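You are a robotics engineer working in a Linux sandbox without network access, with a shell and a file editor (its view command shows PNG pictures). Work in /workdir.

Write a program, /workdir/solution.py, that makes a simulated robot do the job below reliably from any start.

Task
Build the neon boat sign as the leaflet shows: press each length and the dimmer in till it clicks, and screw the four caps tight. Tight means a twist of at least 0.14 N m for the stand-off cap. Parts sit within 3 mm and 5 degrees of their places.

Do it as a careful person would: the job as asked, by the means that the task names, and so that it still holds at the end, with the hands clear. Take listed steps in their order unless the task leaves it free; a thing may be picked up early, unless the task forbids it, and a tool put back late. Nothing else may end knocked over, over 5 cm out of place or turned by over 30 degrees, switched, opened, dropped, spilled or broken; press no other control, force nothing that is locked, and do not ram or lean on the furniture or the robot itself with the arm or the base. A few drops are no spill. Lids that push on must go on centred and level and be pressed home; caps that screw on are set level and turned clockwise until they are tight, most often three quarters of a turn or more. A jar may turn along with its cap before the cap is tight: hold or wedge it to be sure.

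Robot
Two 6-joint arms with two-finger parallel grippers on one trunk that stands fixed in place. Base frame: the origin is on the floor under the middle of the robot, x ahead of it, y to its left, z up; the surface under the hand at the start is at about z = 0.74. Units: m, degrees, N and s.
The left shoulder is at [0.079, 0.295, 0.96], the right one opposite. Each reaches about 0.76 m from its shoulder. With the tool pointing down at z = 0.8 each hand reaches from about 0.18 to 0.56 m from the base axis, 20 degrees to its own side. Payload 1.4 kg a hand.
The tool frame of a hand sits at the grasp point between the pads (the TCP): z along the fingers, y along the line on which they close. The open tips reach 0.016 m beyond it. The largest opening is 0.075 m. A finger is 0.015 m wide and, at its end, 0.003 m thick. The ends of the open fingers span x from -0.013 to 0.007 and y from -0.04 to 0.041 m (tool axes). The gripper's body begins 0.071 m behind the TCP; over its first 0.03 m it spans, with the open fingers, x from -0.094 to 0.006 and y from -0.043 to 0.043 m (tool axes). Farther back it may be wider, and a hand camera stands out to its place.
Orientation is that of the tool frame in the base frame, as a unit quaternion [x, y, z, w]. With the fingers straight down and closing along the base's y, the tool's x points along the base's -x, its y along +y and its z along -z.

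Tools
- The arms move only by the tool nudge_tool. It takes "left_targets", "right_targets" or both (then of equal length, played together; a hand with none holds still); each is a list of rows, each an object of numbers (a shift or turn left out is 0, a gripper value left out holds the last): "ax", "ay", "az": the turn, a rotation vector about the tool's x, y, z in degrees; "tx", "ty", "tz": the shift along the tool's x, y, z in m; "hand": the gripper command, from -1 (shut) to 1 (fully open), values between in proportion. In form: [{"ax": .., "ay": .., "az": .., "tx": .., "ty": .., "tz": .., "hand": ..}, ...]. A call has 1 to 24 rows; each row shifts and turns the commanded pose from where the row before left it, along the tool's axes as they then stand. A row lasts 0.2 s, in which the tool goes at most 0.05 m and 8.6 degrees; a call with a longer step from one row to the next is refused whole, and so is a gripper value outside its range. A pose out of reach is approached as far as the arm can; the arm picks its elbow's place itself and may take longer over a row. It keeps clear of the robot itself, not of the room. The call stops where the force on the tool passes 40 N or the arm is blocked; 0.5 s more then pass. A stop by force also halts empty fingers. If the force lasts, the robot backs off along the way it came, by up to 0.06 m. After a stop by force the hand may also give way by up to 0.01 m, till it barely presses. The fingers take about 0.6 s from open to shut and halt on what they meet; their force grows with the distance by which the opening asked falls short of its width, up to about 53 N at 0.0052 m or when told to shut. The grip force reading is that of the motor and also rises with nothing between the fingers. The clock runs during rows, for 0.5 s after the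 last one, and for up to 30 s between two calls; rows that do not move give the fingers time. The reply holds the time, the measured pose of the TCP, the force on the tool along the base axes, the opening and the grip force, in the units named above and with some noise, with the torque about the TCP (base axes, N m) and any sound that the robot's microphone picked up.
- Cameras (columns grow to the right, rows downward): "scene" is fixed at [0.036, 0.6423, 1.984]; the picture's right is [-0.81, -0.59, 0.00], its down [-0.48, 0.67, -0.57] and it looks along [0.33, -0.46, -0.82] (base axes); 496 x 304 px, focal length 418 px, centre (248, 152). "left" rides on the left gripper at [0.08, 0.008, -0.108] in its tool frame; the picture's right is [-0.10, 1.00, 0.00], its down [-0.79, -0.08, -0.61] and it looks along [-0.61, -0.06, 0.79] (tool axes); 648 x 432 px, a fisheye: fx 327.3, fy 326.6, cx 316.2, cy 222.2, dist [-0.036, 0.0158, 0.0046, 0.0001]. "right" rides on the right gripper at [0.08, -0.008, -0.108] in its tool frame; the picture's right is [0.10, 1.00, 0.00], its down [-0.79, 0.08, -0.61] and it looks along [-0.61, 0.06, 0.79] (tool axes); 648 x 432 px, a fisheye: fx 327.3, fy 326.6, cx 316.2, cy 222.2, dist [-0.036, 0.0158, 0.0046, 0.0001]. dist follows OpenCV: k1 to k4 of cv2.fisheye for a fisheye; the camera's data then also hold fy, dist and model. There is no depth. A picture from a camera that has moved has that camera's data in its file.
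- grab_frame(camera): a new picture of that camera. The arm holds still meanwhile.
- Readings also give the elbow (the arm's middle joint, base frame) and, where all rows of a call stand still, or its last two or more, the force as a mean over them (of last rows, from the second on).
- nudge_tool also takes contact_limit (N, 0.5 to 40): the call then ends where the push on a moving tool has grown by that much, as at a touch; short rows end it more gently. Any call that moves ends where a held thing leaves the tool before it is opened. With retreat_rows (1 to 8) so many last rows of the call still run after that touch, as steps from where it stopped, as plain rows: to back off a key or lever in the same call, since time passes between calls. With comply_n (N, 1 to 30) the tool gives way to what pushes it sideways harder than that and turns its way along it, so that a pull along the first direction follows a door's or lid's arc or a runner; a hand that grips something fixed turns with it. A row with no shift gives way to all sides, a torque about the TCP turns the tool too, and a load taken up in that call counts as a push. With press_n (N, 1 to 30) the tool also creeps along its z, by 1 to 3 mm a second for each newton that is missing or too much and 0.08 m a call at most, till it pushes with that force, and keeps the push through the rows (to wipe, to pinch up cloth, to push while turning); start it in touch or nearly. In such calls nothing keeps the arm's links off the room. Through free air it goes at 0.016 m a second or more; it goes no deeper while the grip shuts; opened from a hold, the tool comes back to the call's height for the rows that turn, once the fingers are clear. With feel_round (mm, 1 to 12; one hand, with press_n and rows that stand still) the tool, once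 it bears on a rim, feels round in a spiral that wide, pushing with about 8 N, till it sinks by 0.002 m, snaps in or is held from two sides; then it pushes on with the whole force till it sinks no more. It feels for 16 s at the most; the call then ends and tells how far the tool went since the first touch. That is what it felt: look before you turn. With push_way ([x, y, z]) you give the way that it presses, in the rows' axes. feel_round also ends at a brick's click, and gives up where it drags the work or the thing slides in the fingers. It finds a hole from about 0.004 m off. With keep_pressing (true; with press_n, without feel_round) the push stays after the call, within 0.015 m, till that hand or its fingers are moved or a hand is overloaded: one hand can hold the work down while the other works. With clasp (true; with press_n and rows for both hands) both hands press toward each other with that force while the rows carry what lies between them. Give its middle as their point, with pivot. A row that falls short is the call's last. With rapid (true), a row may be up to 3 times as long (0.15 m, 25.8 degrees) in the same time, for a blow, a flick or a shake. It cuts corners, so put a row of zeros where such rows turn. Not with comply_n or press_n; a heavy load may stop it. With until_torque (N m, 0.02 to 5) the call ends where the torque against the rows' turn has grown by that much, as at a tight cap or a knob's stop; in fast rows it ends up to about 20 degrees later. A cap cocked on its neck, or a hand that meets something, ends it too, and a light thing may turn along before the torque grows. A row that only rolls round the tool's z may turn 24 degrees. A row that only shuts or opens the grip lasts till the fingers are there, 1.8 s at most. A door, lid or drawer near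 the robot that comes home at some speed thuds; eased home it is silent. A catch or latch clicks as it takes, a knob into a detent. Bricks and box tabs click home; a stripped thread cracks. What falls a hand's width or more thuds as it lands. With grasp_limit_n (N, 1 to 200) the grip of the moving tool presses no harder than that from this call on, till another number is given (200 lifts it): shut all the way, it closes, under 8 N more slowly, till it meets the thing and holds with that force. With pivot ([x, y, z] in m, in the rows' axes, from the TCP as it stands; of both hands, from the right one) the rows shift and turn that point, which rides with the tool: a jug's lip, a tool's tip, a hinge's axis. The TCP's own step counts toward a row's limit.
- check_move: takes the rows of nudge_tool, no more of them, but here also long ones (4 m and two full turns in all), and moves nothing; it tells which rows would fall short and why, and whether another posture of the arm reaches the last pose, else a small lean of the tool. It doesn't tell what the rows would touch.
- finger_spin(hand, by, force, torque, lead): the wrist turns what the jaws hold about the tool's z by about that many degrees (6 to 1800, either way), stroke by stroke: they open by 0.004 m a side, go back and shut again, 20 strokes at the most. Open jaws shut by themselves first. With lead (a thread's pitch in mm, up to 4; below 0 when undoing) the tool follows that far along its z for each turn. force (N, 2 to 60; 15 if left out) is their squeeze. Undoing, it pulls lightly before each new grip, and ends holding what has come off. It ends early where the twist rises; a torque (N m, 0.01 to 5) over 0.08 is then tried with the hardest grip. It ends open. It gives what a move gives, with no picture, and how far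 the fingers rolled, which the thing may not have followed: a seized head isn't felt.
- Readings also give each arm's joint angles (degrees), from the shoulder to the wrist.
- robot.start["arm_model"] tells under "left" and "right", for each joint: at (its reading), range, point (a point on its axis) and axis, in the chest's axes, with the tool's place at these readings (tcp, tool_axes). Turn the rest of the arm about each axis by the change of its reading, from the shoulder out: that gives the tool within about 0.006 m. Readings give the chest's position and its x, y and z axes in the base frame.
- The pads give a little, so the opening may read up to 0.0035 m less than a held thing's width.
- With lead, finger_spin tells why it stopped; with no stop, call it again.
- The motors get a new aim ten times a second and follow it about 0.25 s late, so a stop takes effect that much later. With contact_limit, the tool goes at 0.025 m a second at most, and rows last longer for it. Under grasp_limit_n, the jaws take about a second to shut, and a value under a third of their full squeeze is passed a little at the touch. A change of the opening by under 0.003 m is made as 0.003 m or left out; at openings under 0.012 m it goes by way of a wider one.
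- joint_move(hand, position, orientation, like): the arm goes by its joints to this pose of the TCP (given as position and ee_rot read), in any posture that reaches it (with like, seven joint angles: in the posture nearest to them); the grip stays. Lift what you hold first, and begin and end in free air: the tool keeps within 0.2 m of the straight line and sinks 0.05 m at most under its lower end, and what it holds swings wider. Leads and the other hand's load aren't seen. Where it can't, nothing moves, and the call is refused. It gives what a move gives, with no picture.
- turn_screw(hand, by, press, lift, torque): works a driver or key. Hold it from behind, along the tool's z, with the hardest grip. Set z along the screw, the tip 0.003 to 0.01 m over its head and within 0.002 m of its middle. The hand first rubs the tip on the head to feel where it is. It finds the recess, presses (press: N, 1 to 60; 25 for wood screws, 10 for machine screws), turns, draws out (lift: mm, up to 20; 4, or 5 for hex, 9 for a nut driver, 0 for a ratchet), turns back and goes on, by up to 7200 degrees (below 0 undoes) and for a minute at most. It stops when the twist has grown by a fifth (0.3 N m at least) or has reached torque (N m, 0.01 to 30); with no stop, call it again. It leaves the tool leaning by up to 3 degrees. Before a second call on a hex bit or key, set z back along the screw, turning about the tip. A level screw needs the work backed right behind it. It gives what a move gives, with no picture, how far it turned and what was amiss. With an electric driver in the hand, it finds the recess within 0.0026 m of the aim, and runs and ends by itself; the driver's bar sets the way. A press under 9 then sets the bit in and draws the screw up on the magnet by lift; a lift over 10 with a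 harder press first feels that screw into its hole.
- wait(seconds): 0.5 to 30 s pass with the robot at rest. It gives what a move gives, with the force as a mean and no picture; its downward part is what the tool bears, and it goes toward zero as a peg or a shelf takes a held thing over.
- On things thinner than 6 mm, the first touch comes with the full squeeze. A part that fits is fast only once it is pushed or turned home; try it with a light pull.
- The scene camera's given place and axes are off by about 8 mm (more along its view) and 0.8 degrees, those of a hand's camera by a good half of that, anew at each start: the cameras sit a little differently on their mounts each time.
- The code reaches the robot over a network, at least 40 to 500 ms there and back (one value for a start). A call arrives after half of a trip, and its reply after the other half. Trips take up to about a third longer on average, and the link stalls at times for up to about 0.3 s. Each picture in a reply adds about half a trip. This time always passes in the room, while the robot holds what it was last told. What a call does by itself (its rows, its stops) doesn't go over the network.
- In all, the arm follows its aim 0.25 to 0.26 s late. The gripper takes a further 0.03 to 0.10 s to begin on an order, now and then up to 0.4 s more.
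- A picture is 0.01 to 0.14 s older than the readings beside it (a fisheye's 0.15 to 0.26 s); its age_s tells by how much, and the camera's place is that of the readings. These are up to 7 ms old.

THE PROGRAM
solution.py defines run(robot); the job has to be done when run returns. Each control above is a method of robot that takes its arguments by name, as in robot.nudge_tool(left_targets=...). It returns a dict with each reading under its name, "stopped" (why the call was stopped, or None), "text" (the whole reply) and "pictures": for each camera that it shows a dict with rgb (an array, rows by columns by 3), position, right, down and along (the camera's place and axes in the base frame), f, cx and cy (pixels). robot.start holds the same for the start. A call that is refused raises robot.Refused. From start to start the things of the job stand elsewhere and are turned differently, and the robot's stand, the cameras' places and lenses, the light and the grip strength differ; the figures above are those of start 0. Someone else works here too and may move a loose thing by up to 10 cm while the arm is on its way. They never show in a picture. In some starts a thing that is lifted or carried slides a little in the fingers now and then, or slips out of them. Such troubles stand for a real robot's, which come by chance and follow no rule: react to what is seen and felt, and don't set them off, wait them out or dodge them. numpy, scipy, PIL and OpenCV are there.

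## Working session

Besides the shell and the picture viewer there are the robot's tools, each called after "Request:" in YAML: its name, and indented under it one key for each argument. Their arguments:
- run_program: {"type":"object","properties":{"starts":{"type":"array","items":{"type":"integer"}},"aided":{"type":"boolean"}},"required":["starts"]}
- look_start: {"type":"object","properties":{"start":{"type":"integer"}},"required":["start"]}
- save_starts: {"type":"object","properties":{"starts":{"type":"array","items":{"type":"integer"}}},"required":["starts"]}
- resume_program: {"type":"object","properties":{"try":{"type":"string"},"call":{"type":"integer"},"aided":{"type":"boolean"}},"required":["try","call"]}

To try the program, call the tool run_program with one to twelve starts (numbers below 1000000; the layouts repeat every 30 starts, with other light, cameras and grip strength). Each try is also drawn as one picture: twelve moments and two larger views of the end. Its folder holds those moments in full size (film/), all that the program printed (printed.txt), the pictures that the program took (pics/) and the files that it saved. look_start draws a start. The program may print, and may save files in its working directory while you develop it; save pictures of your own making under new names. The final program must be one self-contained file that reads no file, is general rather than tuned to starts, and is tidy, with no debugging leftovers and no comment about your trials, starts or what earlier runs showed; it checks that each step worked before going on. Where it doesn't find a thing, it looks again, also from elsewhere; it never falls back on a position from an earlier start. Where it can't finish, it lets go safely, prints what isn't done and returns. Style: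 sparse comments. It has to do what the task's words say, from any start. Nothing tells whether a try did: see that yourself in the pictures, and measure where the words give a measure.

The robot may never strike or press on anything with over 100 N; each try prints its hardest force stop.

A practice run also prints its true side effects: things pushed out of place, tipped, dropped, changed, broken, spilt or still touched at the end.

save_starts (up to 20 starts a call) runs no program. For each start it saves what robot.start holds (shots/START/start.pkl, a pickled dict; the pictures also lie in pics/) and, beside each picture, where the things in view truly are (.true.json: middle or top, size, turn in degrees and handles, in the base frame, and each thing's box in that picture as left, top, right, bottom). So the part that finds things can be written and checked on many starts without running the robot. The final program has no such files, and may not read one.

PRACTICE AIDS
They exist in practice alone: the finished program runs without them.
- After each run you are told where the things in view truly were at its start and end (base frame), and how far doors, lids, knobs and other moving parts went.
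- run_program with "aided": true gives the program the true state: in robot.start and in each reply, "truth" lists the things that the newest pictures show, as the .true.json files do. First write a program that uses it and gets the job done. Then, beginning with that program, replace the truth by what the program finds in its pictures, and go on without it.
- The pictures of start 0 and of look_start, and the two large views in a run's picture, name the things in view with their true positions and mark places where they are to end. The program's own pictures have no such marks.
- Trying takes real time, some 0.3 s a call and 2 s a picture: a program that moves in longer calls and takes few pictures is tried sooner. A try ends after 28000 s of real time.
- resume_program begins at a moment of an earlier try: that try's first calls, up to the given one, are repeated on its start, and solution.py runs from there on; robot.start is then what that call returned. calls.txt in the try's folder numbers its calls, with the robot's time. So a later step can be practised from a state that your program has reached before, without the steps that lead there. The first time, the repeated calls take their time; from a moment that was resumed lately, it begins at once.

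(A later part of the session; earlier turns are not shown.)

```bash
cd /workdir; cat dev/x15.py; cat dev/harness.py; cat dev/x12.py
```

```text
class Enough(Exception): pass
_adv=Job.advance
def advance(job,places):
    if job.robot.time>job.limit or open('log.txt').read().count('TROUBLE')>8: raise Enough
    checkpoint(job,'c%d'%job.robot.count)
    _adv(job,places)
Job.advance=advance
_hole=shows_hole;FORCE=[False]
def shows_hole(p,f):
    rim=TOPS['cap'][0];a,b=(np.median(sample(p.hsv[...,2],p.pixels(f,rim[None]*(r,r,1)))) for r in (0.1,0.6))
    log('  hole %.2f'%(a/b));return FORCE[0] or _hole(p,f)
def stroke(job,arm,axis,degrees): raise Enough
Job.stroke=stroke
_tip=Job.tip_down
def tip_down(job,arm,spot,pitch,resting):
    thing=job.held;_tip(job,arm,spot,pitch,resting);log('  TIPPED',resting.name,pitch,thing.pose[:2,3],'t',job.robot.time,true_of(job.robot,'cap'))
    if job.mode and resting.name!='cap':
        job.back_out(arm);job.standing=thing;raise Enough
Job.tip_down=tip_down
@guarded
def run(robot):
    robot=Spy(robot);job=Job(robot);job.mode=int(round(robot.start['right_position'][0]*1e4))%2;log('mode',job.mode)
    job.survey();job.limit=340
    places=groups(job)[13];cap=places[0].shape
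    if not job.choices(places): job.search(places[:1]);job.limit+=robot.time-100
    caps=[t for t in job.bench.things if t.shape.upright is cap];log('CAPS',[t.pose[:2,3] for t in caps])
    thing=caps[0];thing.shape=cap.upturned
    job.bench.things=[t for t in job.bench.things if t is thing or t.shape is not cap]+[Thing(Shape('blob','steel',cap.rings,cap.line,cap.width),t.pose) for t in caps[1:]]
    FORCE[0]=True
    try:
        for _ in range(3):
            try:
                job.advance(places[:1])
                if job.move.kind=='flip': break
            except Trouble as t: log('TROUBLE',t);job.recover()
        FORCE[0]=False;job.fill(places[1:2])
    except Enough: pass
    FORCE[0]=False
    if hasattr(job,'standing'):
        t=job.standing;arm=job.busy
        for d,w in ((.19,(0,-10,0)),(.19,(45,-10,0)),(.19,(-45,-10,0)),(.19,(90,0,0)),(.25,(0,-10,0)),(.25,(-60,20,0)),(.36,(30,-10,0))):
            p=job.view(arm,t.pose[:3,3],d,w);log('VIEW',p and p.number,t.pose[:2,3].round(4).tolist(),'%.1f'%yaw_of(t.pose),true_of(robot,'cap'))
    log('END',robot.time)
import pickle,os,time,traceback,re
np.set_printoptions(precision=2,suppress=True,linewidth=200)
LOG=open('log.txt','w');SHOTS=[];LAST=[];CALLS=[]
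S6=np.array([1000,1000,1000,57.3,57.3,57.3])
def log(*a): print(*a,file=LOG,flush=True)
class Spy:
    def __init__(s,robot,count=0): s._r=robot;s.start=robot.start;s.Refused=robot.Refused;s.count=count;s.truth=robot.start.get('truth');s.time=robot.start.get('time_s',0)
    def __getattr__(s,name):
        f=getattr(s._r,name)
        def call(**k):
            try: r=f(**k)
            except s.Refused as e: log('  REFUSED',name,str(e)[:300]);raise
            s.count+=1;s.time=r.get('time_s',s.time)
            if r.get('pictures'): s.truth=r.get('truth')
            CALLS.append((s.count,name,k,{a:b for a,b in r.items() if a not in('pictures','truth')}))
            extra=[l for l in r['text'].splitlines() if not re.match(r'(time_s|left_|right_|chest|right joints|left joints|stops so far)',l)]
            if extra and name!='grab_frame': log('  #%d %s: %s'%(s.count,name,' | '.join(extra)[:400]))
            return r
        return call
_look=Arm.look
def look(arm):
    p=_look(arm);p.number=len(SHOTS);LAST[:]=[p]
    SHOTS.append(dict(call=arm.robot.count,hand=arm.hand,q=p.q,tool=p.tool,mount=p.mount,gain=arm.gain,width=arm.width,truth=arm.robot.truth,force=arm.force));return p
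Arm.look=look
class _P(pickle.Pickler):
    def persistent_id(s,o):
        if isinstance(o,Spy): return 'robot'
        if isinstance(o,type) and globals().get(o.__name__) is o and o.__module__==Arm.__module__: return 'class '+o.__name__
def checkpoint(w,tag,*more):
    with open('ck_%s.pkl'%tag,'wb') as f: _P(f).dump((w.robot.count,w,more))
    log('checkpoint',tag,'call',w.robot.count,'t',w.robot.time)
def restore(robot,path):
    spy=Spy(robot) if robot else None
    class U(pickle.Unpickler):
        def persistent_load(s,i): return spy if i=='robot' else globals()[i[6:]]
    count,w,more=U(open(path,'rb')).load()
    if spy: spy.count=count
    return (w,*more)
def true_of(robot,name):
    t=robot.truth;t=t['things'] if isinstance(t,dict) else t or []
    return [(x['centre'],x['yaw'],x.get('tilt')) for x in t if name in x['name']]
def guarded(f):
    def run(robot):
        pickle.dump({k:v for k,v in robot.start.items() if k!='pictures'},open('start.pkl','wb'))
        try: f(robot)
        except Exception: s=traceback.format_exc();log(s);print(s[-600:])
        finally: pickle.dump((SHOTS,CALLS),open('calls.pkl','wb'))
    return run
def cap_height(job,board,place):
    p=LAST[0];g=board@place.seat;f=fit_shape([p],place.shape,g,(.0002,.0002,.004,1,1,1),(8,5,3,3))
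    return 'pic %d h %.1f (%.2f)'%(p.number,1000*(inv(g)@f.pose)[2,3],f.share)
def probe(*a): pass
def groups(job):
    out={}
    for p in job.bench.places: out.setdefault(p.shape,[]).append(p)
    return list(out.values())
_adv=Job.advance
class Enough(Exception): pass
def advance(job,places):
    if job.robot.time>2850 or open('log.txt').read().count('TROUBLE')>30: raise Enough
    if places[0].shape is not getattr(job,'ck_shape',None) or len(places)!=job.ck_n: checkpoint(job,'c%d'%job.robot.count)
    job.ck_shape,job.ck_n=places[0].shape,len(places)
    _adv(job,places)
Job.advance=advance
_survey=Job.survey
def survey(job):
    _survey(job);log('THINGS',[(t.shape.name,t.pose[:2,3].round(3).tolist()) for t in job.bench.things],'board',job.bench.board[:2,3],'%.0f'%yaw_of(job.bench.board))
Job.survey=survey
_run=run
@guarded
def run(robot):
    log('key',round(robot.start['left_position'][0],4));spy=Spy(robot);_run(spy);log('END',spy.time,spy.count)
```

```bash
cd /workdir; cat src/70_hands.py src/80_work.py
```

```text
# ---------------------------------------------------------------- getting about and looking

HOME = np.array([0.0, 5, 5, 75, 0, 0])
GAZE = unit(np.array([0, -0.2, 1]))  # toward the free part of a hand's picture
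FARTHER = np.array([0, 0.04, 0.09])
HIDDEN = 12  # the cost of a view in which the board hides a part
VIEW_ANGLES = grid(np.arange(-90, 91, 15), np.arange(-30, 46, 7.5), np.arange(-24, 25, 12))


class Cell:
    """Both arms at the bench."""

    def __init__(self, robot):
        self.robot, self.sounds = robot, []
        self.arms = {hand: Arm(robot, hand, self.sounds) for hand in SIDE}
        self.calibration = Calibration(self.arms)
        self.bench = Bench(self.calibration)
        self.busy, self.held, self.grasp, self.first_grasp = self.arms['left'], None, None, None
        self.board_in_doubt, self.misses, self.dropped, self.last_seen = False, [], {}, TABLE[:3, 3]
        self.random = np.random.default_rng(0)

    @property
    def clicked(self):
        return bool(self.sounds) and self.sounds[-1][0] == 'snap'

    def listen_anew(self):
        """Forgets what has been heard. A pop before any click means that a part near the hand has come out of its clips."""
        seated = [place for place in self.bench.places if place.state == 'seated' and place.shape.name != 'cap']
        if seated and self.sounds and self.sounds[0][0] == 'pop':
            min(seated, key=lambda p: norm(apply(self.bench.board @ p.seat, p.shape.line) - self.sounds[0][1]).min()).state = 'loose'
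        self.sounds.clear()

    def load(self, tools):
        return apply(tools @ inv(self.grasp), self.held.shape.points[::7])

    def route(self, arm, goal):
        """A joint path that keeps the hand and its load off the things on the table, and off the robot."""
        def room(q):
            tools = arm.tool_at(q)
            below = relief.clearance(arm, tools, arm.width)
            if self.held:
                below = np.minimum(below, relief.room_below(relief.fine, self.load(tools)))
            return np.c_[below, off_body(arm.hand, q) + 0.01]

        relief = Relief(self.bench)
        ends = np.array([arm.q, goal])
        first, last = np.minimum(room(ends) - 0.004, 0.03)
        for drawn in sorted(grid(*[(0, 0.2, 0.5, 1)] * 2), key=sum):
            needs = (first, np.minimum(np.maximum(first, last) + 0.03 * drawn.any(), 0.03), last)
            path = np.r_[ends[:1], ends + drawn[:, None] * (HOME - ends) * (0, 1, 1, 1, 1, 0), ends[1:]]
            if all(np.all(room(np.linspace(a, b, int(abs(b - a).max() / 2) + 2)) > need) for a, b, need in zip(path, path[1:], needs)):
                break
        return [b for a, b in zip(path, path[1:]) if abs(b - a).max() > 0.01] or [goal]

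    def park(self, arm):
        parked = HOME + (60 * SIDE[arm.hand], 0, 0, 0, 0, 0)
        if abs(arm.q - parked).max() > 5:
            arm.glide(self.route(arm, parked))

    def travel(self, arm, tools, opening=None):
        """Goes to the first of the poses and on through the others, with the other arm out of the way."""
        goals = arm.joints(np.array(tools))
        if np.isnan(goals).any():
            raise Trouble('a pose is out of reach')
        self.busy = arm
        for other in self.arms.values():
            if other is not arm:
                self.park(other)
        arm.glide([*self.route(arm, goals[0]), *goals[1:]], opening)

    def view(self, arm, point, distance, wish=(0, -10, 0), room=0.04, rate_eyes=None):
        """Takes a picture of a point, with the tool's heading, pitch and roll near those wished for.
        Of several distances it likes the first best."""
        point, angles = np.array(point, float), np.tile(VIEW_ANGLES, (np.size(distance), 1))
        away, distance = point - arm_root(arm.hand), np.repeat(distance, len(VIEW_ANGLES))
        heading, pitch, roll = angles.T
        rot = turn(2, np.degrees(np.arctan2(away[1], away[0])) + heading) @ turn(1, -pitch) @ turn(0, roll) @ DOWN @ arm.mount[:3, :3]
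        eyes = point - distance[:, None] * (rot @ GAZE)
        tools = pose(rot, eyes) @ inv(arm.mount)
        cost = strain(arm, tools, 0) + norm((angles - wish) / (45, 20, 20)) ** 2 + ((distance - distance[0]) / 0.025) ** 2
        cost += rate_eyes(eyes) if rate_eyes else 0
        hidden = np.all(abs(np.linspace(eyes, point, 12)) < np.add(BASE_CORNER, 0.02), -1).any(0)
        cost[hidden | (clearances(Relief(self.bench), arm, tools, WIDE_OPEN, np.isfinite(cost)) < room)] = np.inf
        with contextlib.suppress(Trouble):
            if np.isfinite(cost.min()):
                self.travel(arm, [tools[cost.argmin()]], None if self.held else WIDE_OPEN)
                return arm.look()
        return None

    def view_part(self, arm, thing, rate_eyes):
        return self.view(arm, thing.pose[:3, 3], max(0.13 + thing.shape.radius, 0.18) + FARTHER, room=0.02,
                         rate_eyes=lambda eyes: rate_eyes(eyes) + HIDDEN * self.bench.hidden(eyes, thing))

    def view_from_above(self, arm, thing):
        return self.view_part(arm, thing, lambda eyes: (angle_between(eyes - thing.pose[:3, 3], UP) / 16) ** 2)

    def nearest_arm(self, point):
        return self.arms['left' if point[1] > 0 else 'right']

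    def survey(self):
        """Looks over the table, and calibrates each camera on its fingers and each arm on the board."""
        pictures = []
        for arm in self.arms.values():
            side = SIDE[arm.hand]
            spots = ((0.36, 0.55), (0.6, 0.55), (0.6, 0.27), (0.33, 0.25), (0.3, 0), (0.47, 0))
            own = [p for p in (self.view(arm, (x, side * y, TABLE_Z), 0.37) for x, y in spots) if p]
            self.find_mount(arm, own)
            self.calibrate(arm, own)
            pictures += own
        for picture in pictures:
            picture.place(self.arms[picture.hand].tool_at(picture.q))
            self.bench.note(picture)
            picture.shrink()

    def find_mount(self, arm, pictures):
        """Finds the camera on the hand; if the fingers do not stand out, it looks at them over more of the table."""
        for x, y in grid((0.55, 0.45, 0.65), (0.45, 0.3, 0.6)):
            mount = fit_mount(arm.hand, pictures) if pictures else None
            if mount is not None:
                arm.mount = mount
                for picture in pictures:
                    picture.set_mount(mount)
                    picture.shrink()
                return
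            pictures += filter(None, [self.view(arm, (x, SIDE[arm.hand] * y, TABLE_Z), 0.2)])
        raise Trouble('the %s camera does not show the fingers' % arm.hand)

    def add_board_view(self, picture):
        """Finds the board near where it is expected, or else anywhere."""
        picture.place(self.arms[picture.hand].tool_at(picture.q))
        fit = self.calibration.views and find_board_near(picture, self.bench.places, [self.bench.board])
        fit = fit or search_board(picture, self.bench.places)
        if fit:
            self.calibration.add(picture, fit)
        picture.shrink()
        return bool(fit)

    def board_views(self, arm):
        for heading, x, y in grid((0, 40), (0.45, 0.38, 0.52), (-0.05, -0.18, 0.08)):
            picture = self.view(arm, (x, y, TABLE_Z), 0.34, (SIDE[arm.hand] * heading, -10, 0))
            if picture:
                yield picture
        raise Trouble('the board is nowhere to be seen')

    def find_board_again(self, arm):
        for picture in self.board_views(arm):
            fit = search_board(picture, self.bench.places)
            closer = fit and self.view(arm, fit.pose[:3, 3], 0.25)
            fit = closer and find_board_near(closer, self.bench.places, [fit.pose])
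            if fit:
                self.calibration.move_board(fit.pose)
                self.board_in_doubt = False
                self.bench.note(picture)
                return

    def calibrate(self, arm, pictures):
        side = SIDE[arm.hand]
        if not sum(self.add_board_view(p) for p in pictures[:-4:-1]):
            any(map(self.add_board_view, self.board_views(arm)))
        wishes = (((0, 0), (-50, 0, 0)), ((0.05, 0.05), (0, 25, 20)), ((0.03, -0.07), (0, 20, -20)),
                  ((-0.06, -0.04), (50, -10, 0)), ((-0.05, 0.07), (0, -15, 0)), ((0.02, 0.08), (70, 5, 0)))
        for (x, y), wish in wishes:
            picture = self.view(arm, self.bench.board[:3, 3] + (x, side * y, 0), 0.22, wish)
            if picture:
                self.add_board_view(picture)
# ---------------------------------------------------------------- picking and placing

GRIP_FORCE = 45
RAKE_DEPTH = 0.022  # aimed so far below the table, the soft arm bears on it with a few newtons
IN_GRIP = (0.0012, 0.0008, 0.0012, 1.5, 1.5, 2.5)
BETWEEN_LOOKS = (0.0013, 0.0013, 0.0013, 0.2, 0.2, 1.5)
SLID, CAP_SLID = (0.006, 0.004, 0.006, 10, 10, 5), (0.003, 0.003, 0.003, 3, 3, 1)


def way_out(tool):
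    """Upward along the plane of the pads."""
    closing = tool[:3, 1]
    return unit(UP - closing * closing[2])


def fingertips(arm):
    return apply(arm.tool, (0, 0, 0.014))


def bear_on(arm, touch):
    """Sets the fingertips on a part with a light push; gives how far below it they are aimed."""
    arm.settle(arm.raised(touch, 0.006), arm.aiming_weights([fingertips(arm)]), 2)
    depth = 0.003 + 0.025 * jacobian(arm.hand, arm.q)[2, 1] ** 2
    arm.sink_to(touch, depth)
    return depth


def fills_grip(arm, span):
    return max(span - 0.011, 0.003) < arm.width < span + 0.004


def least_share(thing):
    """How much of a loose part's outline has to show."""
    return 0.5 if thing.shape.name == 'cap' else 0.55 if is_raised(thing.pose) else 0.7


class Handler(Cell):
    """Moves loose parts about."""

    def widest_opening(self, arm, tool, least):
        relief = Relief(self.bench)
        room = relief.clearance(arm, tool, least)
        for extra in (0.012, 0.008, 0.004):
            if all(relief.clearance(arm, tool, least + e) >= min(room, 0.001) for e in np.arange(0.002, extra + 0.003, 0.002)):
                return least + extra
        return least

    def confirm(self, thing, picture, fit):
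        """Brings a part's pose up to date; if the fit does not show it, the part has to be found anew."""
        log('  spot',picture.number,thing.shape.name,fit.count,'%.2f'%fit.share,'sd %.1f'%(1000*np.sqrt(np.trace(fit.covariance[:2,:2]))),untwist(inv(thing.pose)@fit.pose)*S6) #dbg
        raised = is_raised(thing.pose)
        afloat = is_raised(fit.pose) and self.bench.off_board(apply(fit.pose, thing.shape.line)).min() > 0.015
        if afloat or fit.share < least_share(thing) or np.sqrt(np.trace(fit.covariance[:2, :2])) > (0.01 if raised else 0.0065):
            self.misses.append(thing.pose[:3, 3])
            self.bench.forget(thing)
            self.bench.note(picture)
            raise Trouble('the %s does not lie where it was seen' % thing.shape.name)
        thing.pose, thing.distance = settled(fit.pose), norm(fit.pose[:3, 3] - picture.camera[:3, 3])

    def find_foot(self, thing, contrary):
        """Looks at a length on its side from beside it, to tell its sharp-edged foot from its rounded top."""
        def rate_eyes(eyes):
            x, y, z = apply(inv(thing.pose), eyes).T
            return ((np.degrees(np.arctan2(abs(y), z)) - 43) / 6) ** 2 + (x / 0.12) ** 2

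        picture = self.view_part(self.nearest_arm(thing.pose[:3, 3]), thing, rate_eyes)
        if picture:
            facing = thing.pose @ pose(turn(2, 0 if apply(inv(thing.pose), picture.camera[:3, 3])[1] > 0 else 180))
            _, (_, toward), (_, away) = fit_resting(self.bench.past_board(picture, thing), thing.shape, facing, WIDE)
            log('  FOOT',picture.number,'eye',apply(inv(thing.pose),picture.camera[:3,3])*1000,[round(float(f.misfit*f.visible),1) for f in (toward,away)],contrary) #dbg
            fit = toward if shows_crease(picture, thing.shape, toward.pose) != contrary else away
            fit.share = max(toward.share, away.share)
            self.confirm(thing, picture, fit)
        thing.foot_known = True

    def overlook(self, arm, thing, tool):
        """Takes a picture of a part from a little behind a pose of the hand, and steep enough to tell distances."""
        tilt, back = grid(np.arange(0, 46, 7.5), (0.05, 0.07, 0.09, 0.12)).T
        tools = tool @ pose(turn(1, tilt)) @ pose(None, np.outer(back, -UP))
        eyes = (tools @ arm.mount)[:, :3, 3]
        slant = angle_between(eyes - tool[:3, 3], UP)
        cost = (strain(arm, tools, 0) / 2 + ((slant - 35).clip(0) / 8) ** 2 + (tilt / 25) ** 2 + ((back - 0.09) / 0.02) ** 2
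                + HIDDEN * self.bench.hidden(eyes, thing))
        cost[clearances(Relief(self.bench), arm, tools, WIDE_OPEN, np.isfinite(cost)) < 0.015] = np.inf
        log('  overlook slant %.0f tilt %.0f back %.2f cost %.1f'%(slant[cost.argmin()],tilt[cost.argmin()],back[cost.argmin()],cost.min())) #dbg
        self.travel(arm, [tools[cost.argmin()] if np.isfinite(cost.min()) else shifted(tool, HOVER * UP)], WIDE_OPEN)
        return arm.look()

    def locate(self, thing, picture, leeway=0.012):
        """Gives a part's pose as this picture shows it, and that pose's covariance."""
        expected = thing.pose
        ways = fit_resting(self.bench.past_board(picture, thing), thing.shape, expected, WIDE)
        log('  ways',[round(float(f.misfit*f.visible),1) for _,f in ways]) #dbg
        shape, fit = likeliest(ways, thing.shape)
        self.confirm(thing, picture, fit)
        if shape is not thing.shape:
            thing.shape, thing.foot_known = shape, False
            raise Trouble('the %s rests on another side than expected' % shape.name)
        fit = next(fit for way, fit in ways if way is shape)
        lies = pose(expected[:3, :3], fit.pose[:3, 3]) if shape.name == 'cap' else fit.pose
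        thing.pose = settled(lies)
        if norm(apply(expected, shape.line) - apply(thing.pose, shape.line)).max() > leeway:
            raise Trouble('the %s has moved' % shape.name)
        return lies, fit.covariance

    def approach(self, move):
        """Brings the hand to just over a part, by two pictures; gives the part's pose as this arm sees it."""
        arm, thing, shape = move.arm, move.thing, move.thing.shape
        first = self.overlook(arm, thing, thing.pose @ move.hold)
        lies, covariance = self.locate(thing, first)
        tool = lies @ move.hold
        opening = move.opening if move.squared is None else self.widest_opening(arm, thing.pose @ move.hold, move.opening)
        way = way_out(tool)
        arm.glide(arm.joints(np.array([shifted(tool, 0.04 * way), arm.near(tool, 0.02 * way)])), opening)
        for reaches in ((8, 5, 3), WIDE):
            second = self.bench.past_board(arm.look(), thing)
            if is_raised(lies):
                fit = fit_shape([first, second], shape, lies, (0.006, 0.006, 0.006, 5, 5, 3), (12, *reaches))
            else:
                fit = fit_shape([second], shape, lies, covariance + variances(BETWEEN_LOOKS), reaches)
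< truncated lines 286-337 >
...ool, tries=3)
        if deep:
            arm.sink_to(tool, 0.005)
        log('  grip miss',arm.miss(tool)*S6) #dbg
        miss = arm.miss(tool)[:3]
        if max(abs(miss @ tool[:3, 1]), 1.4 * -miss[2], norm(miss) / 2) > leeway:
            raise Trouble('the fingers do not get round the %s' % shape.name)
        along_pads = untwist(inv(tool) @ arm.tool) * (1, 0, 1, 0, 1, 0)
        arm.grip(0, grasp_limit_n=GRIP_FORCE)
        if not fills_grip(arm, shape.span(hold)):
            raise Trouble('the fingers have missed the %s' % shape.name)
        return twist(along_pads)

    def take(self, move):
        arm, thing = move.arm, move.thing
        raised = is_raised(thing.pose)
        deep = move.kind != 'seat' and not raised and angle_between(move.hold[:3, 2], -UP) > 30  # heights are less sure then
        off = self.close_on(arm, thing.shape, self.approach(move), move.hold, 0.009 if raised else 0.006, deep)
        self.lift(arm, thing, move.squared @ off)

    def lift(self, arm, thing, grasp):
        self.bench.remove(thing)
        self.held, self.grasp, self.first_grasp = thing, grasp, grasp
        arm.glide(arm.joints(np.array([shifted(arm.tool, HOVER * UP)])))
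        self.check_hold(arm, arm.look())

    @property
    def span(self):
        return self.held.shape.span(self.grasp)

    def check_hold(self, arm, picture):
        """Finds how the part sits in the fingers; gives its pose and its shape as squashed by them."""
        def attempt(scale, spreads, reaches):
            shape = held.squashed(self.grasp, scale)
            return fit_shape([picture], shape, arm.tool @ inv(self.first_grasp), spreads, reaches,
                             apply(self.grasp, (0, 0, 0.012)), arm.tool @ inv(self.grasp)), shape

        def doubt(attempted):
            return 4 * attempted[0].misfit * attempted[0].visible + attempted[0].surprise

        held = self.held.shape
        if not fills_grip(arm, self.span):
            raise Trouble('the %s has slipped out' % held.name)
        squash = (arm.width + 0.0008) / self.span
        scales = (1,) if held.name == 'cap' else (1, 0.96, 0.92) if squash > 0.85 else squash + np.array([0, -0.04, 0.04])
        wide = CAP_SLID if held.name == 'cap' else SLID
        SHOTS[-1].update(held=held.name,grasp=self.grasp,first=self.first_grasp,side=held is not held.upright) #dbg
        best = min((attempt(s, IN_GRIP, r) for s in scales for r in ((4, 3, 3), (10, 6, 4, 3, 3))), key=doubt)
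        slid = min((attempt(s, wide, (18, 14, 10, 6, 4, 3, 3)) for s in scales), key=doubt)
        log('  hold',picture.number,'w %.1f'%(arm.width*1000),best[0].count,'%.2f %.2f'%(best[0].share,slid[0].share),'doubt %.0f %.0f'%(doubt(best),doubt(slid)),untwist(self.first_grasp@inv(arm.tool)@best[0].pose)*S6) #dbg
        better = slid[0].share > max(best[0].share + 0.08, 0.65 * (held.name == 'cap')) or best[0].surprise > 40
        if better and doubt(slid) < doubt(best) - 40:
            log('  SLID',untwist(self.first_grasp@inv(arm.tool)@slid[0].pose)*S6) #dbg
            best, self.first_grasp = slid, inv(slid[0].pose) @ arm.tool
        self.grasp = inv(best[0].pose) @ arm.tool
        return best[0].pose, best[1]

    def back_out(self, arm):
        tool, way = arm.tool, way_out(arm.tool)
        arm.ease(shifted(tool, 0.008 * way))
        arm.glide(arm.joints(np.array([shifted(tool, 0.016 * way), shifted(tool, 0.016 * way + 0.026 * UP)])))

    def let_go(self, arm, opening):
        self.held = None
        arm.grip(opening)
        self.back_out(arm)

    def lower(self, arm, spot, tip=0):
        shape = self.held.shape
        tool = spot @ set_down(shape, self.grasp, tip)
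        self.travel(arm, [shifted(tool, HOVER * UP), arm.near(tool, 0.016 * UP)])
        self.check_hold(arm, arm.look())
        tool = spot @ set_down(shape, self.grasp, tip)
        arm.ease(shifted(tool, -0.006 * UP))
        log('  put miss',arm.miss(tool)*S6,'F',arm.force) #dbg
        if arm.miss(tool)[2] < -0.008:
            raise Trouble('something is in the way of the %s' % shape.name)

    def note_set_down(self, shape, lies):
        thing, self.held = self.held, None
        thing.shape, thing.pose, thing.distance, thing.foot_known = shape, flat_pose(*lies[:2, 3], TABLE_Z, yaw_of(lies)), 0.6, False
        self.bench.things.append(thing)

    def put(self, arm, spot):
        self.lower(arm, spot)
        opening = self.span + 0.012
        self.note_set_down(self.held.shape, arm.tool @ inv(self.grasp))
        self.let_go(arm, opening)

    def set_aside(self, arm):
        """Puts what the hand holds on a free spot of the table."""
        shape = self.held.shape
        spots, crowded = self.bench.free_spots(shape)
        tools = spots @ set_down(shape, self.grasp)
        cost = crowded + strain(arm, tools) + 3 * norm(tools[:, :3, 3] - arm.tool[:3, 3]) + self.random.random(len(tools)) / 2
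        best = np.argsort(cost)[:min(np.isfinite(cost).sum(), 300)]
        best = best[Relief(self.bench).clearance(arm, shifted(tools[best], 0.004 * UP), self.span + 0.012) > 0]
        if not len(best):
            raise Trouble('there is no room for the %s' % shape.name)
        self.put(arm, spots[best[0]])


# ---------------------------------------------------------------- fitting parts to the board

PRESSES = (23, 32, 38)  # N
ENTRY = 0.007  # how far over its seat a part meets the clips' lead-ins
ON_TOP = 0.008  # and how far over it the part rests on the clips
NUDGES = (0, -0.0017, 0.0017, -0.0032, 0.0032)


def key_points(place):
    """Where a part has to go in: at its ends and its clips."""
    return np.r_[place.shape.line[[0, -1]], np.c_[place.clips, np.zeros(len(place.clips))]]


def line_of_sight(arm, board):
    """The way from the camera to the fingertips, in the board's axes, for each metre over the ground."""
    ray = (fingertips(arm) - apply(arm.tool, arm.mount[:3, 3])) @ board[:3, :3]
    return ray / norm(ray[:2])


class Fitter(Handler):
    def sight(self, arm, board, picture=None, just_seen=False):
        """Finds the held part and the board in one picture; gives the board's pose as this arm sees it."""
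        picture = picture or arm.look()
        held = [self.check_hold(arm, picture)] if self.held else []
        SHOTS[-1].update(board=board,states=[p.state for p in self.bench.places]) #dbg
        for reaches, least in (((8, 5, 3, 3), 0.45), ((*WIDE, 3), 0.52)):
            fit = fit_board(picture, self.bench.places, board, (0.004, 0.004, 0.003, 1, 1, 1), reaches, held)
            log('  board',picture.number,fit.count,'%.2f'%fit.share,untwist(inv(board)@fit.pose)*S6,'sd',np.sqrt(np.diag(fit.covariance))[:3]*1000) #dbg
            if fit.share > least:
                return fit.pose
        if just_seen and picture.camera[2, 3] < BOARD_Z + 0.06:  # from so low it shows little
            return board
        self.board_in_doubt = True
        raise Trouble('the board is not where it was')

    def come_over(self, arm, tool, above, opening=None):
        """Goes to a pose above one on the board, and notes if the board has shifted."""
        board = self.bench.board
        self.travel(arm, [shifted(board @ tool, HOVER * UP), above], opening)
        seen = self.sight(arm, board)
        if norm((seen @ tool - board @ tool)[:2, 3]) > 0.003:
            log('  BOARD SHIFTED') #dbg
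            self.calibration.move_board(seen)
        return seen

    def hover(self, arm, seat):
        """The pose from which the shoulder lowers the held part into the lead-ins, just clear of the clips."""
        entry = shifted(seat @ self.grasp, ENTRY * UP)
        lowest = apply(arm.raised(entry, 0.01) @ inv(self.grasp), self.held.shape.points)[:, 2].min()
        return arm.raised(entry, 0.01 + seat[2, 3] - SEAT_HEIGHT + CLIP_HEIGHT + 0.005 - lowest)

    def line_up(self, arm, place, board, seat):
        weights = arm.aiming_weights(apply(arm.tool @ inv(self.grasp), key_points(place)))
        arm.settle(self.hover(arm, board @ seat), weights, 2.5, 2)
        board = self.sight(arm, board, just_seen=True)
        arm.settle(self.hover(arm, board @ seat), weights, 1.5, 5)
        log('  hover miss',arm.miss(self.hover(arm, board@seat))*S6,'worst %.1f'%abs(weights@arm.miss(self.hover(arm, board@seat))).max()) #dbg
        return board

    def gauge(self, arm, place, board, seat):
        """Looks how far the held part's ends and clip points are from their places; gives the board's pose too."""
        points = key_points(place)
        if self.clicked:
            return board, 0 * points
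        board = self.sight(arm, board, just_seen=True)
        off = apply(inv(board) @ arm.tool @ inv(self.grasp), points) - apply(seat, points)
        log('  off',off.T.ravel()*1000,'F',arm.force,true_of(self.robot,place.shape.name)) #dbg
        return board, off

    def press(self, arm, middle):
        """Presses a gripped part harder and harder till the click, at last leaning over beyond its middle."""
        beyond, most = middle + 0.8 * (middle - fingertips(arm)) * (1, 1, 0), arm.steady_force(middle) - 0.2
        pushes = [(middle, min(force, most)) for before, force in zip((0, *PRESSES), PRESSES) if before + 2 < most]
        self.push_till_click(arm, pushes + [(beyond, min(PRESSES[-1], most - 1))] * int(norm(beyond - middle) > 0.004))

    def push_till_click(self, arm, pushes):
        with contextlib.suppress(Trouble):
            for point, force in pushes:
                if not self.clicked:
                    arm.push(point, force)

    def note_click(self, place):
        clicked = self.clicked
        self.listen_anew()
        if clicked and place.shape.name != 'cap':
            place.state = 'seated'

    def bring(self, arm, place):
        """Carries the held part over its place; gives the board's pose, and the part's pose on the board."""
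        cost, seat, short = (a[0] for a in rate_seats(self.bench, Relief(self.bench), arm, place, self.grasp[None]))
        if not np.isfinite(cost):
            raise Trouble('the %s cannot be seated from this grip' % place.shape.name)
        above, seat = arm.raised(shifted(seat @ self.grasp, ENTRY * UP), 0.016), inv(self.bench.board) @ seat
        self.listen_anew()
        return self.come_over(arm, seat @ self.grasp, above), seat, short

    def leave(self, arm, place, board):
        place.state, place.turned = 'loose', 0
        self.let_go(arm, self.widest_opening(arm, self.bench.board @ inv(board) @ arm.tool, self.span + 0.006))
        self.note_click(place)
        log('  end',self.robot.time) #dbg

    def seat(self, arm, places):
        """Lowers the held part into the first place that it fits, and presses it in."""
        place, nudges = places[0], [0, *NUDGES]
        board, seat, short = self.bring(arm, place)
        for attempt, nudge in enumerate(nudges):
            ray = line_of_sight(arm, board)
            aimed = shifted(seat, nudge * ray * (1, 1, 0))
            board = self.line_up(arm, place, board, aimed)
            if place.shape.name == 'wave' and arm.width < 0.009 and len(places) > 1:  # it fills the grip only over its own place
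                log('  WRONG TWIN') #dbg
                self.held.misfits.append(place)
                return self.seat(arm, places[1:])
            arm.sink_to(board @ seat @ self.grasp, -0.003)
            board, off = self.gauge(arm, place, board, seat)
            if not self.clicked and off[:, 2].mean() < max(0.007, short + 0.0025):
                self.press(arm, apply(board @ seat, place.shape.centre))
                log('  PRESSED',place.shape.name,self.clicked,'short %.1f'%(short*1000)) #dbg
                board, off = self.gauge(arm, place, board, seat)
            if off[:, 2].max() < 0.006:
                return self.leave(arm, place, board)
            if attempt == 0:  # heights and distances along the line of sight err together
                nudges[1] = np.clip((off[:, 2].mean() - ON_TOP) / ray[2], -0.003, 0.003)
            arm.sink_to(self.hover(arm, board @ aimed), 0)
        raise Trouble('the %s does not go into its place' % place.shape.name)

    def lies_in_place(self, place):
        """Looks at a part that is not yet fast. One that lies amiss, or resists every press, is to be taken out again."""
        shape, seat = place.shape, self.bench.board @ place.seat
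        arm = self.nearest_arm(seat[:3, 3])
        picture = self.view_from_above(arm, Thing(shape, seat))
        if not picture:
            return True
        seat = self.sight(arm, self.bench.board, picture) @ place.seat
        fits = [fit_shape([picture], shape, shifted(seat, 0.003 * UP), (0.005, 0.005, 0.003, 8, 8, 6), r) for r in (WIDE[2:], WIDE)]
        fit = min(fits, key=lambda fit: fit.misfit)
        off = apply(inv(seat) @ fit.pose, key_points(place)) - key_points(place)
        log('  LIES',picture.number,shape.name,fit.count,'%.2f'%fit.share,off.T.ravel()*1000,true_of(self.robot,shape.name)) #dbg
        resists = shape.name != 'cap' and place.tries == (4 if off[:, 2].mean() > 0.003 else 6)
        if fit.share < 0.5 and place.tries > 2:
            place.state, self.dropped[shape] = 'empty', seat[:3, 3]
        elif fit.share >= 0.5 and (norm(off[:, :2]).max() > 0.0035 or resists):
            place.state = 'empty'
            self.bench.things.append(Thing(shape, fit.pose, 0.2))
        return place.state != 'empty'

    def press_again(self, move, place):
        """Presses a part that lies loose between its clips: with the fingertips on its top, or with a new grip."""
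        arm, tool = move.arm, place.seat @ move.hold
        log('TOP',place.shape.name,arm.hand,move.kind,move.opening,move.hold[:3,3]*1000,'cost %.1f'%move.cost,'tilt %.0f'%angle_between(tool[:3,2],-UP),'t',self.robot.time,'call',self.robot.count) #dbg
        board = self.come_over(arm, tool, arm.near(self.bench.board @ tool, 0.02 * UP), move.opening)
        if move.kind == 'poke':
            arm.settle(arm.raised(shifted(board @ tool, 0.002 * UP), 0.008), arm.aiming_weights([fingertips(arm)]), 2)
            arm.sink_to(board @ tool, 0.002)
            log('  touch',(apply(inv(board),arm.tool[:3,3])-tool[:3,3])*1000,'F',arm.force) #dbg
            forces = min(PRESSES[0], arm.steady_force(fingertips(arm)) - 0.2), PRESSES[-1] + 2 * min(place.tries - 1, 3)
            self.push_till_click(arm, [(fingertips(arm), force) for force in forces])
        else:
            arm.settle(arm.near(board @ tool, 0.02 * UP), tries=2)
            self.close_on(arm, place.shape, shifted(board @ place.seat, MM * UP), move.hold, 0.006)
            self.press(arm, apply(board @ place.seat, place.shape.centre))
            arm.grip(move.opening)
        log('  PRESSED',place.shape.name,self.clicked) #dbg
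        self.back_out(arm)
        self.note_click(place)
        if place.state != 'seated':
            raise Trouble('the %s does not click' % place.shape.name)
```

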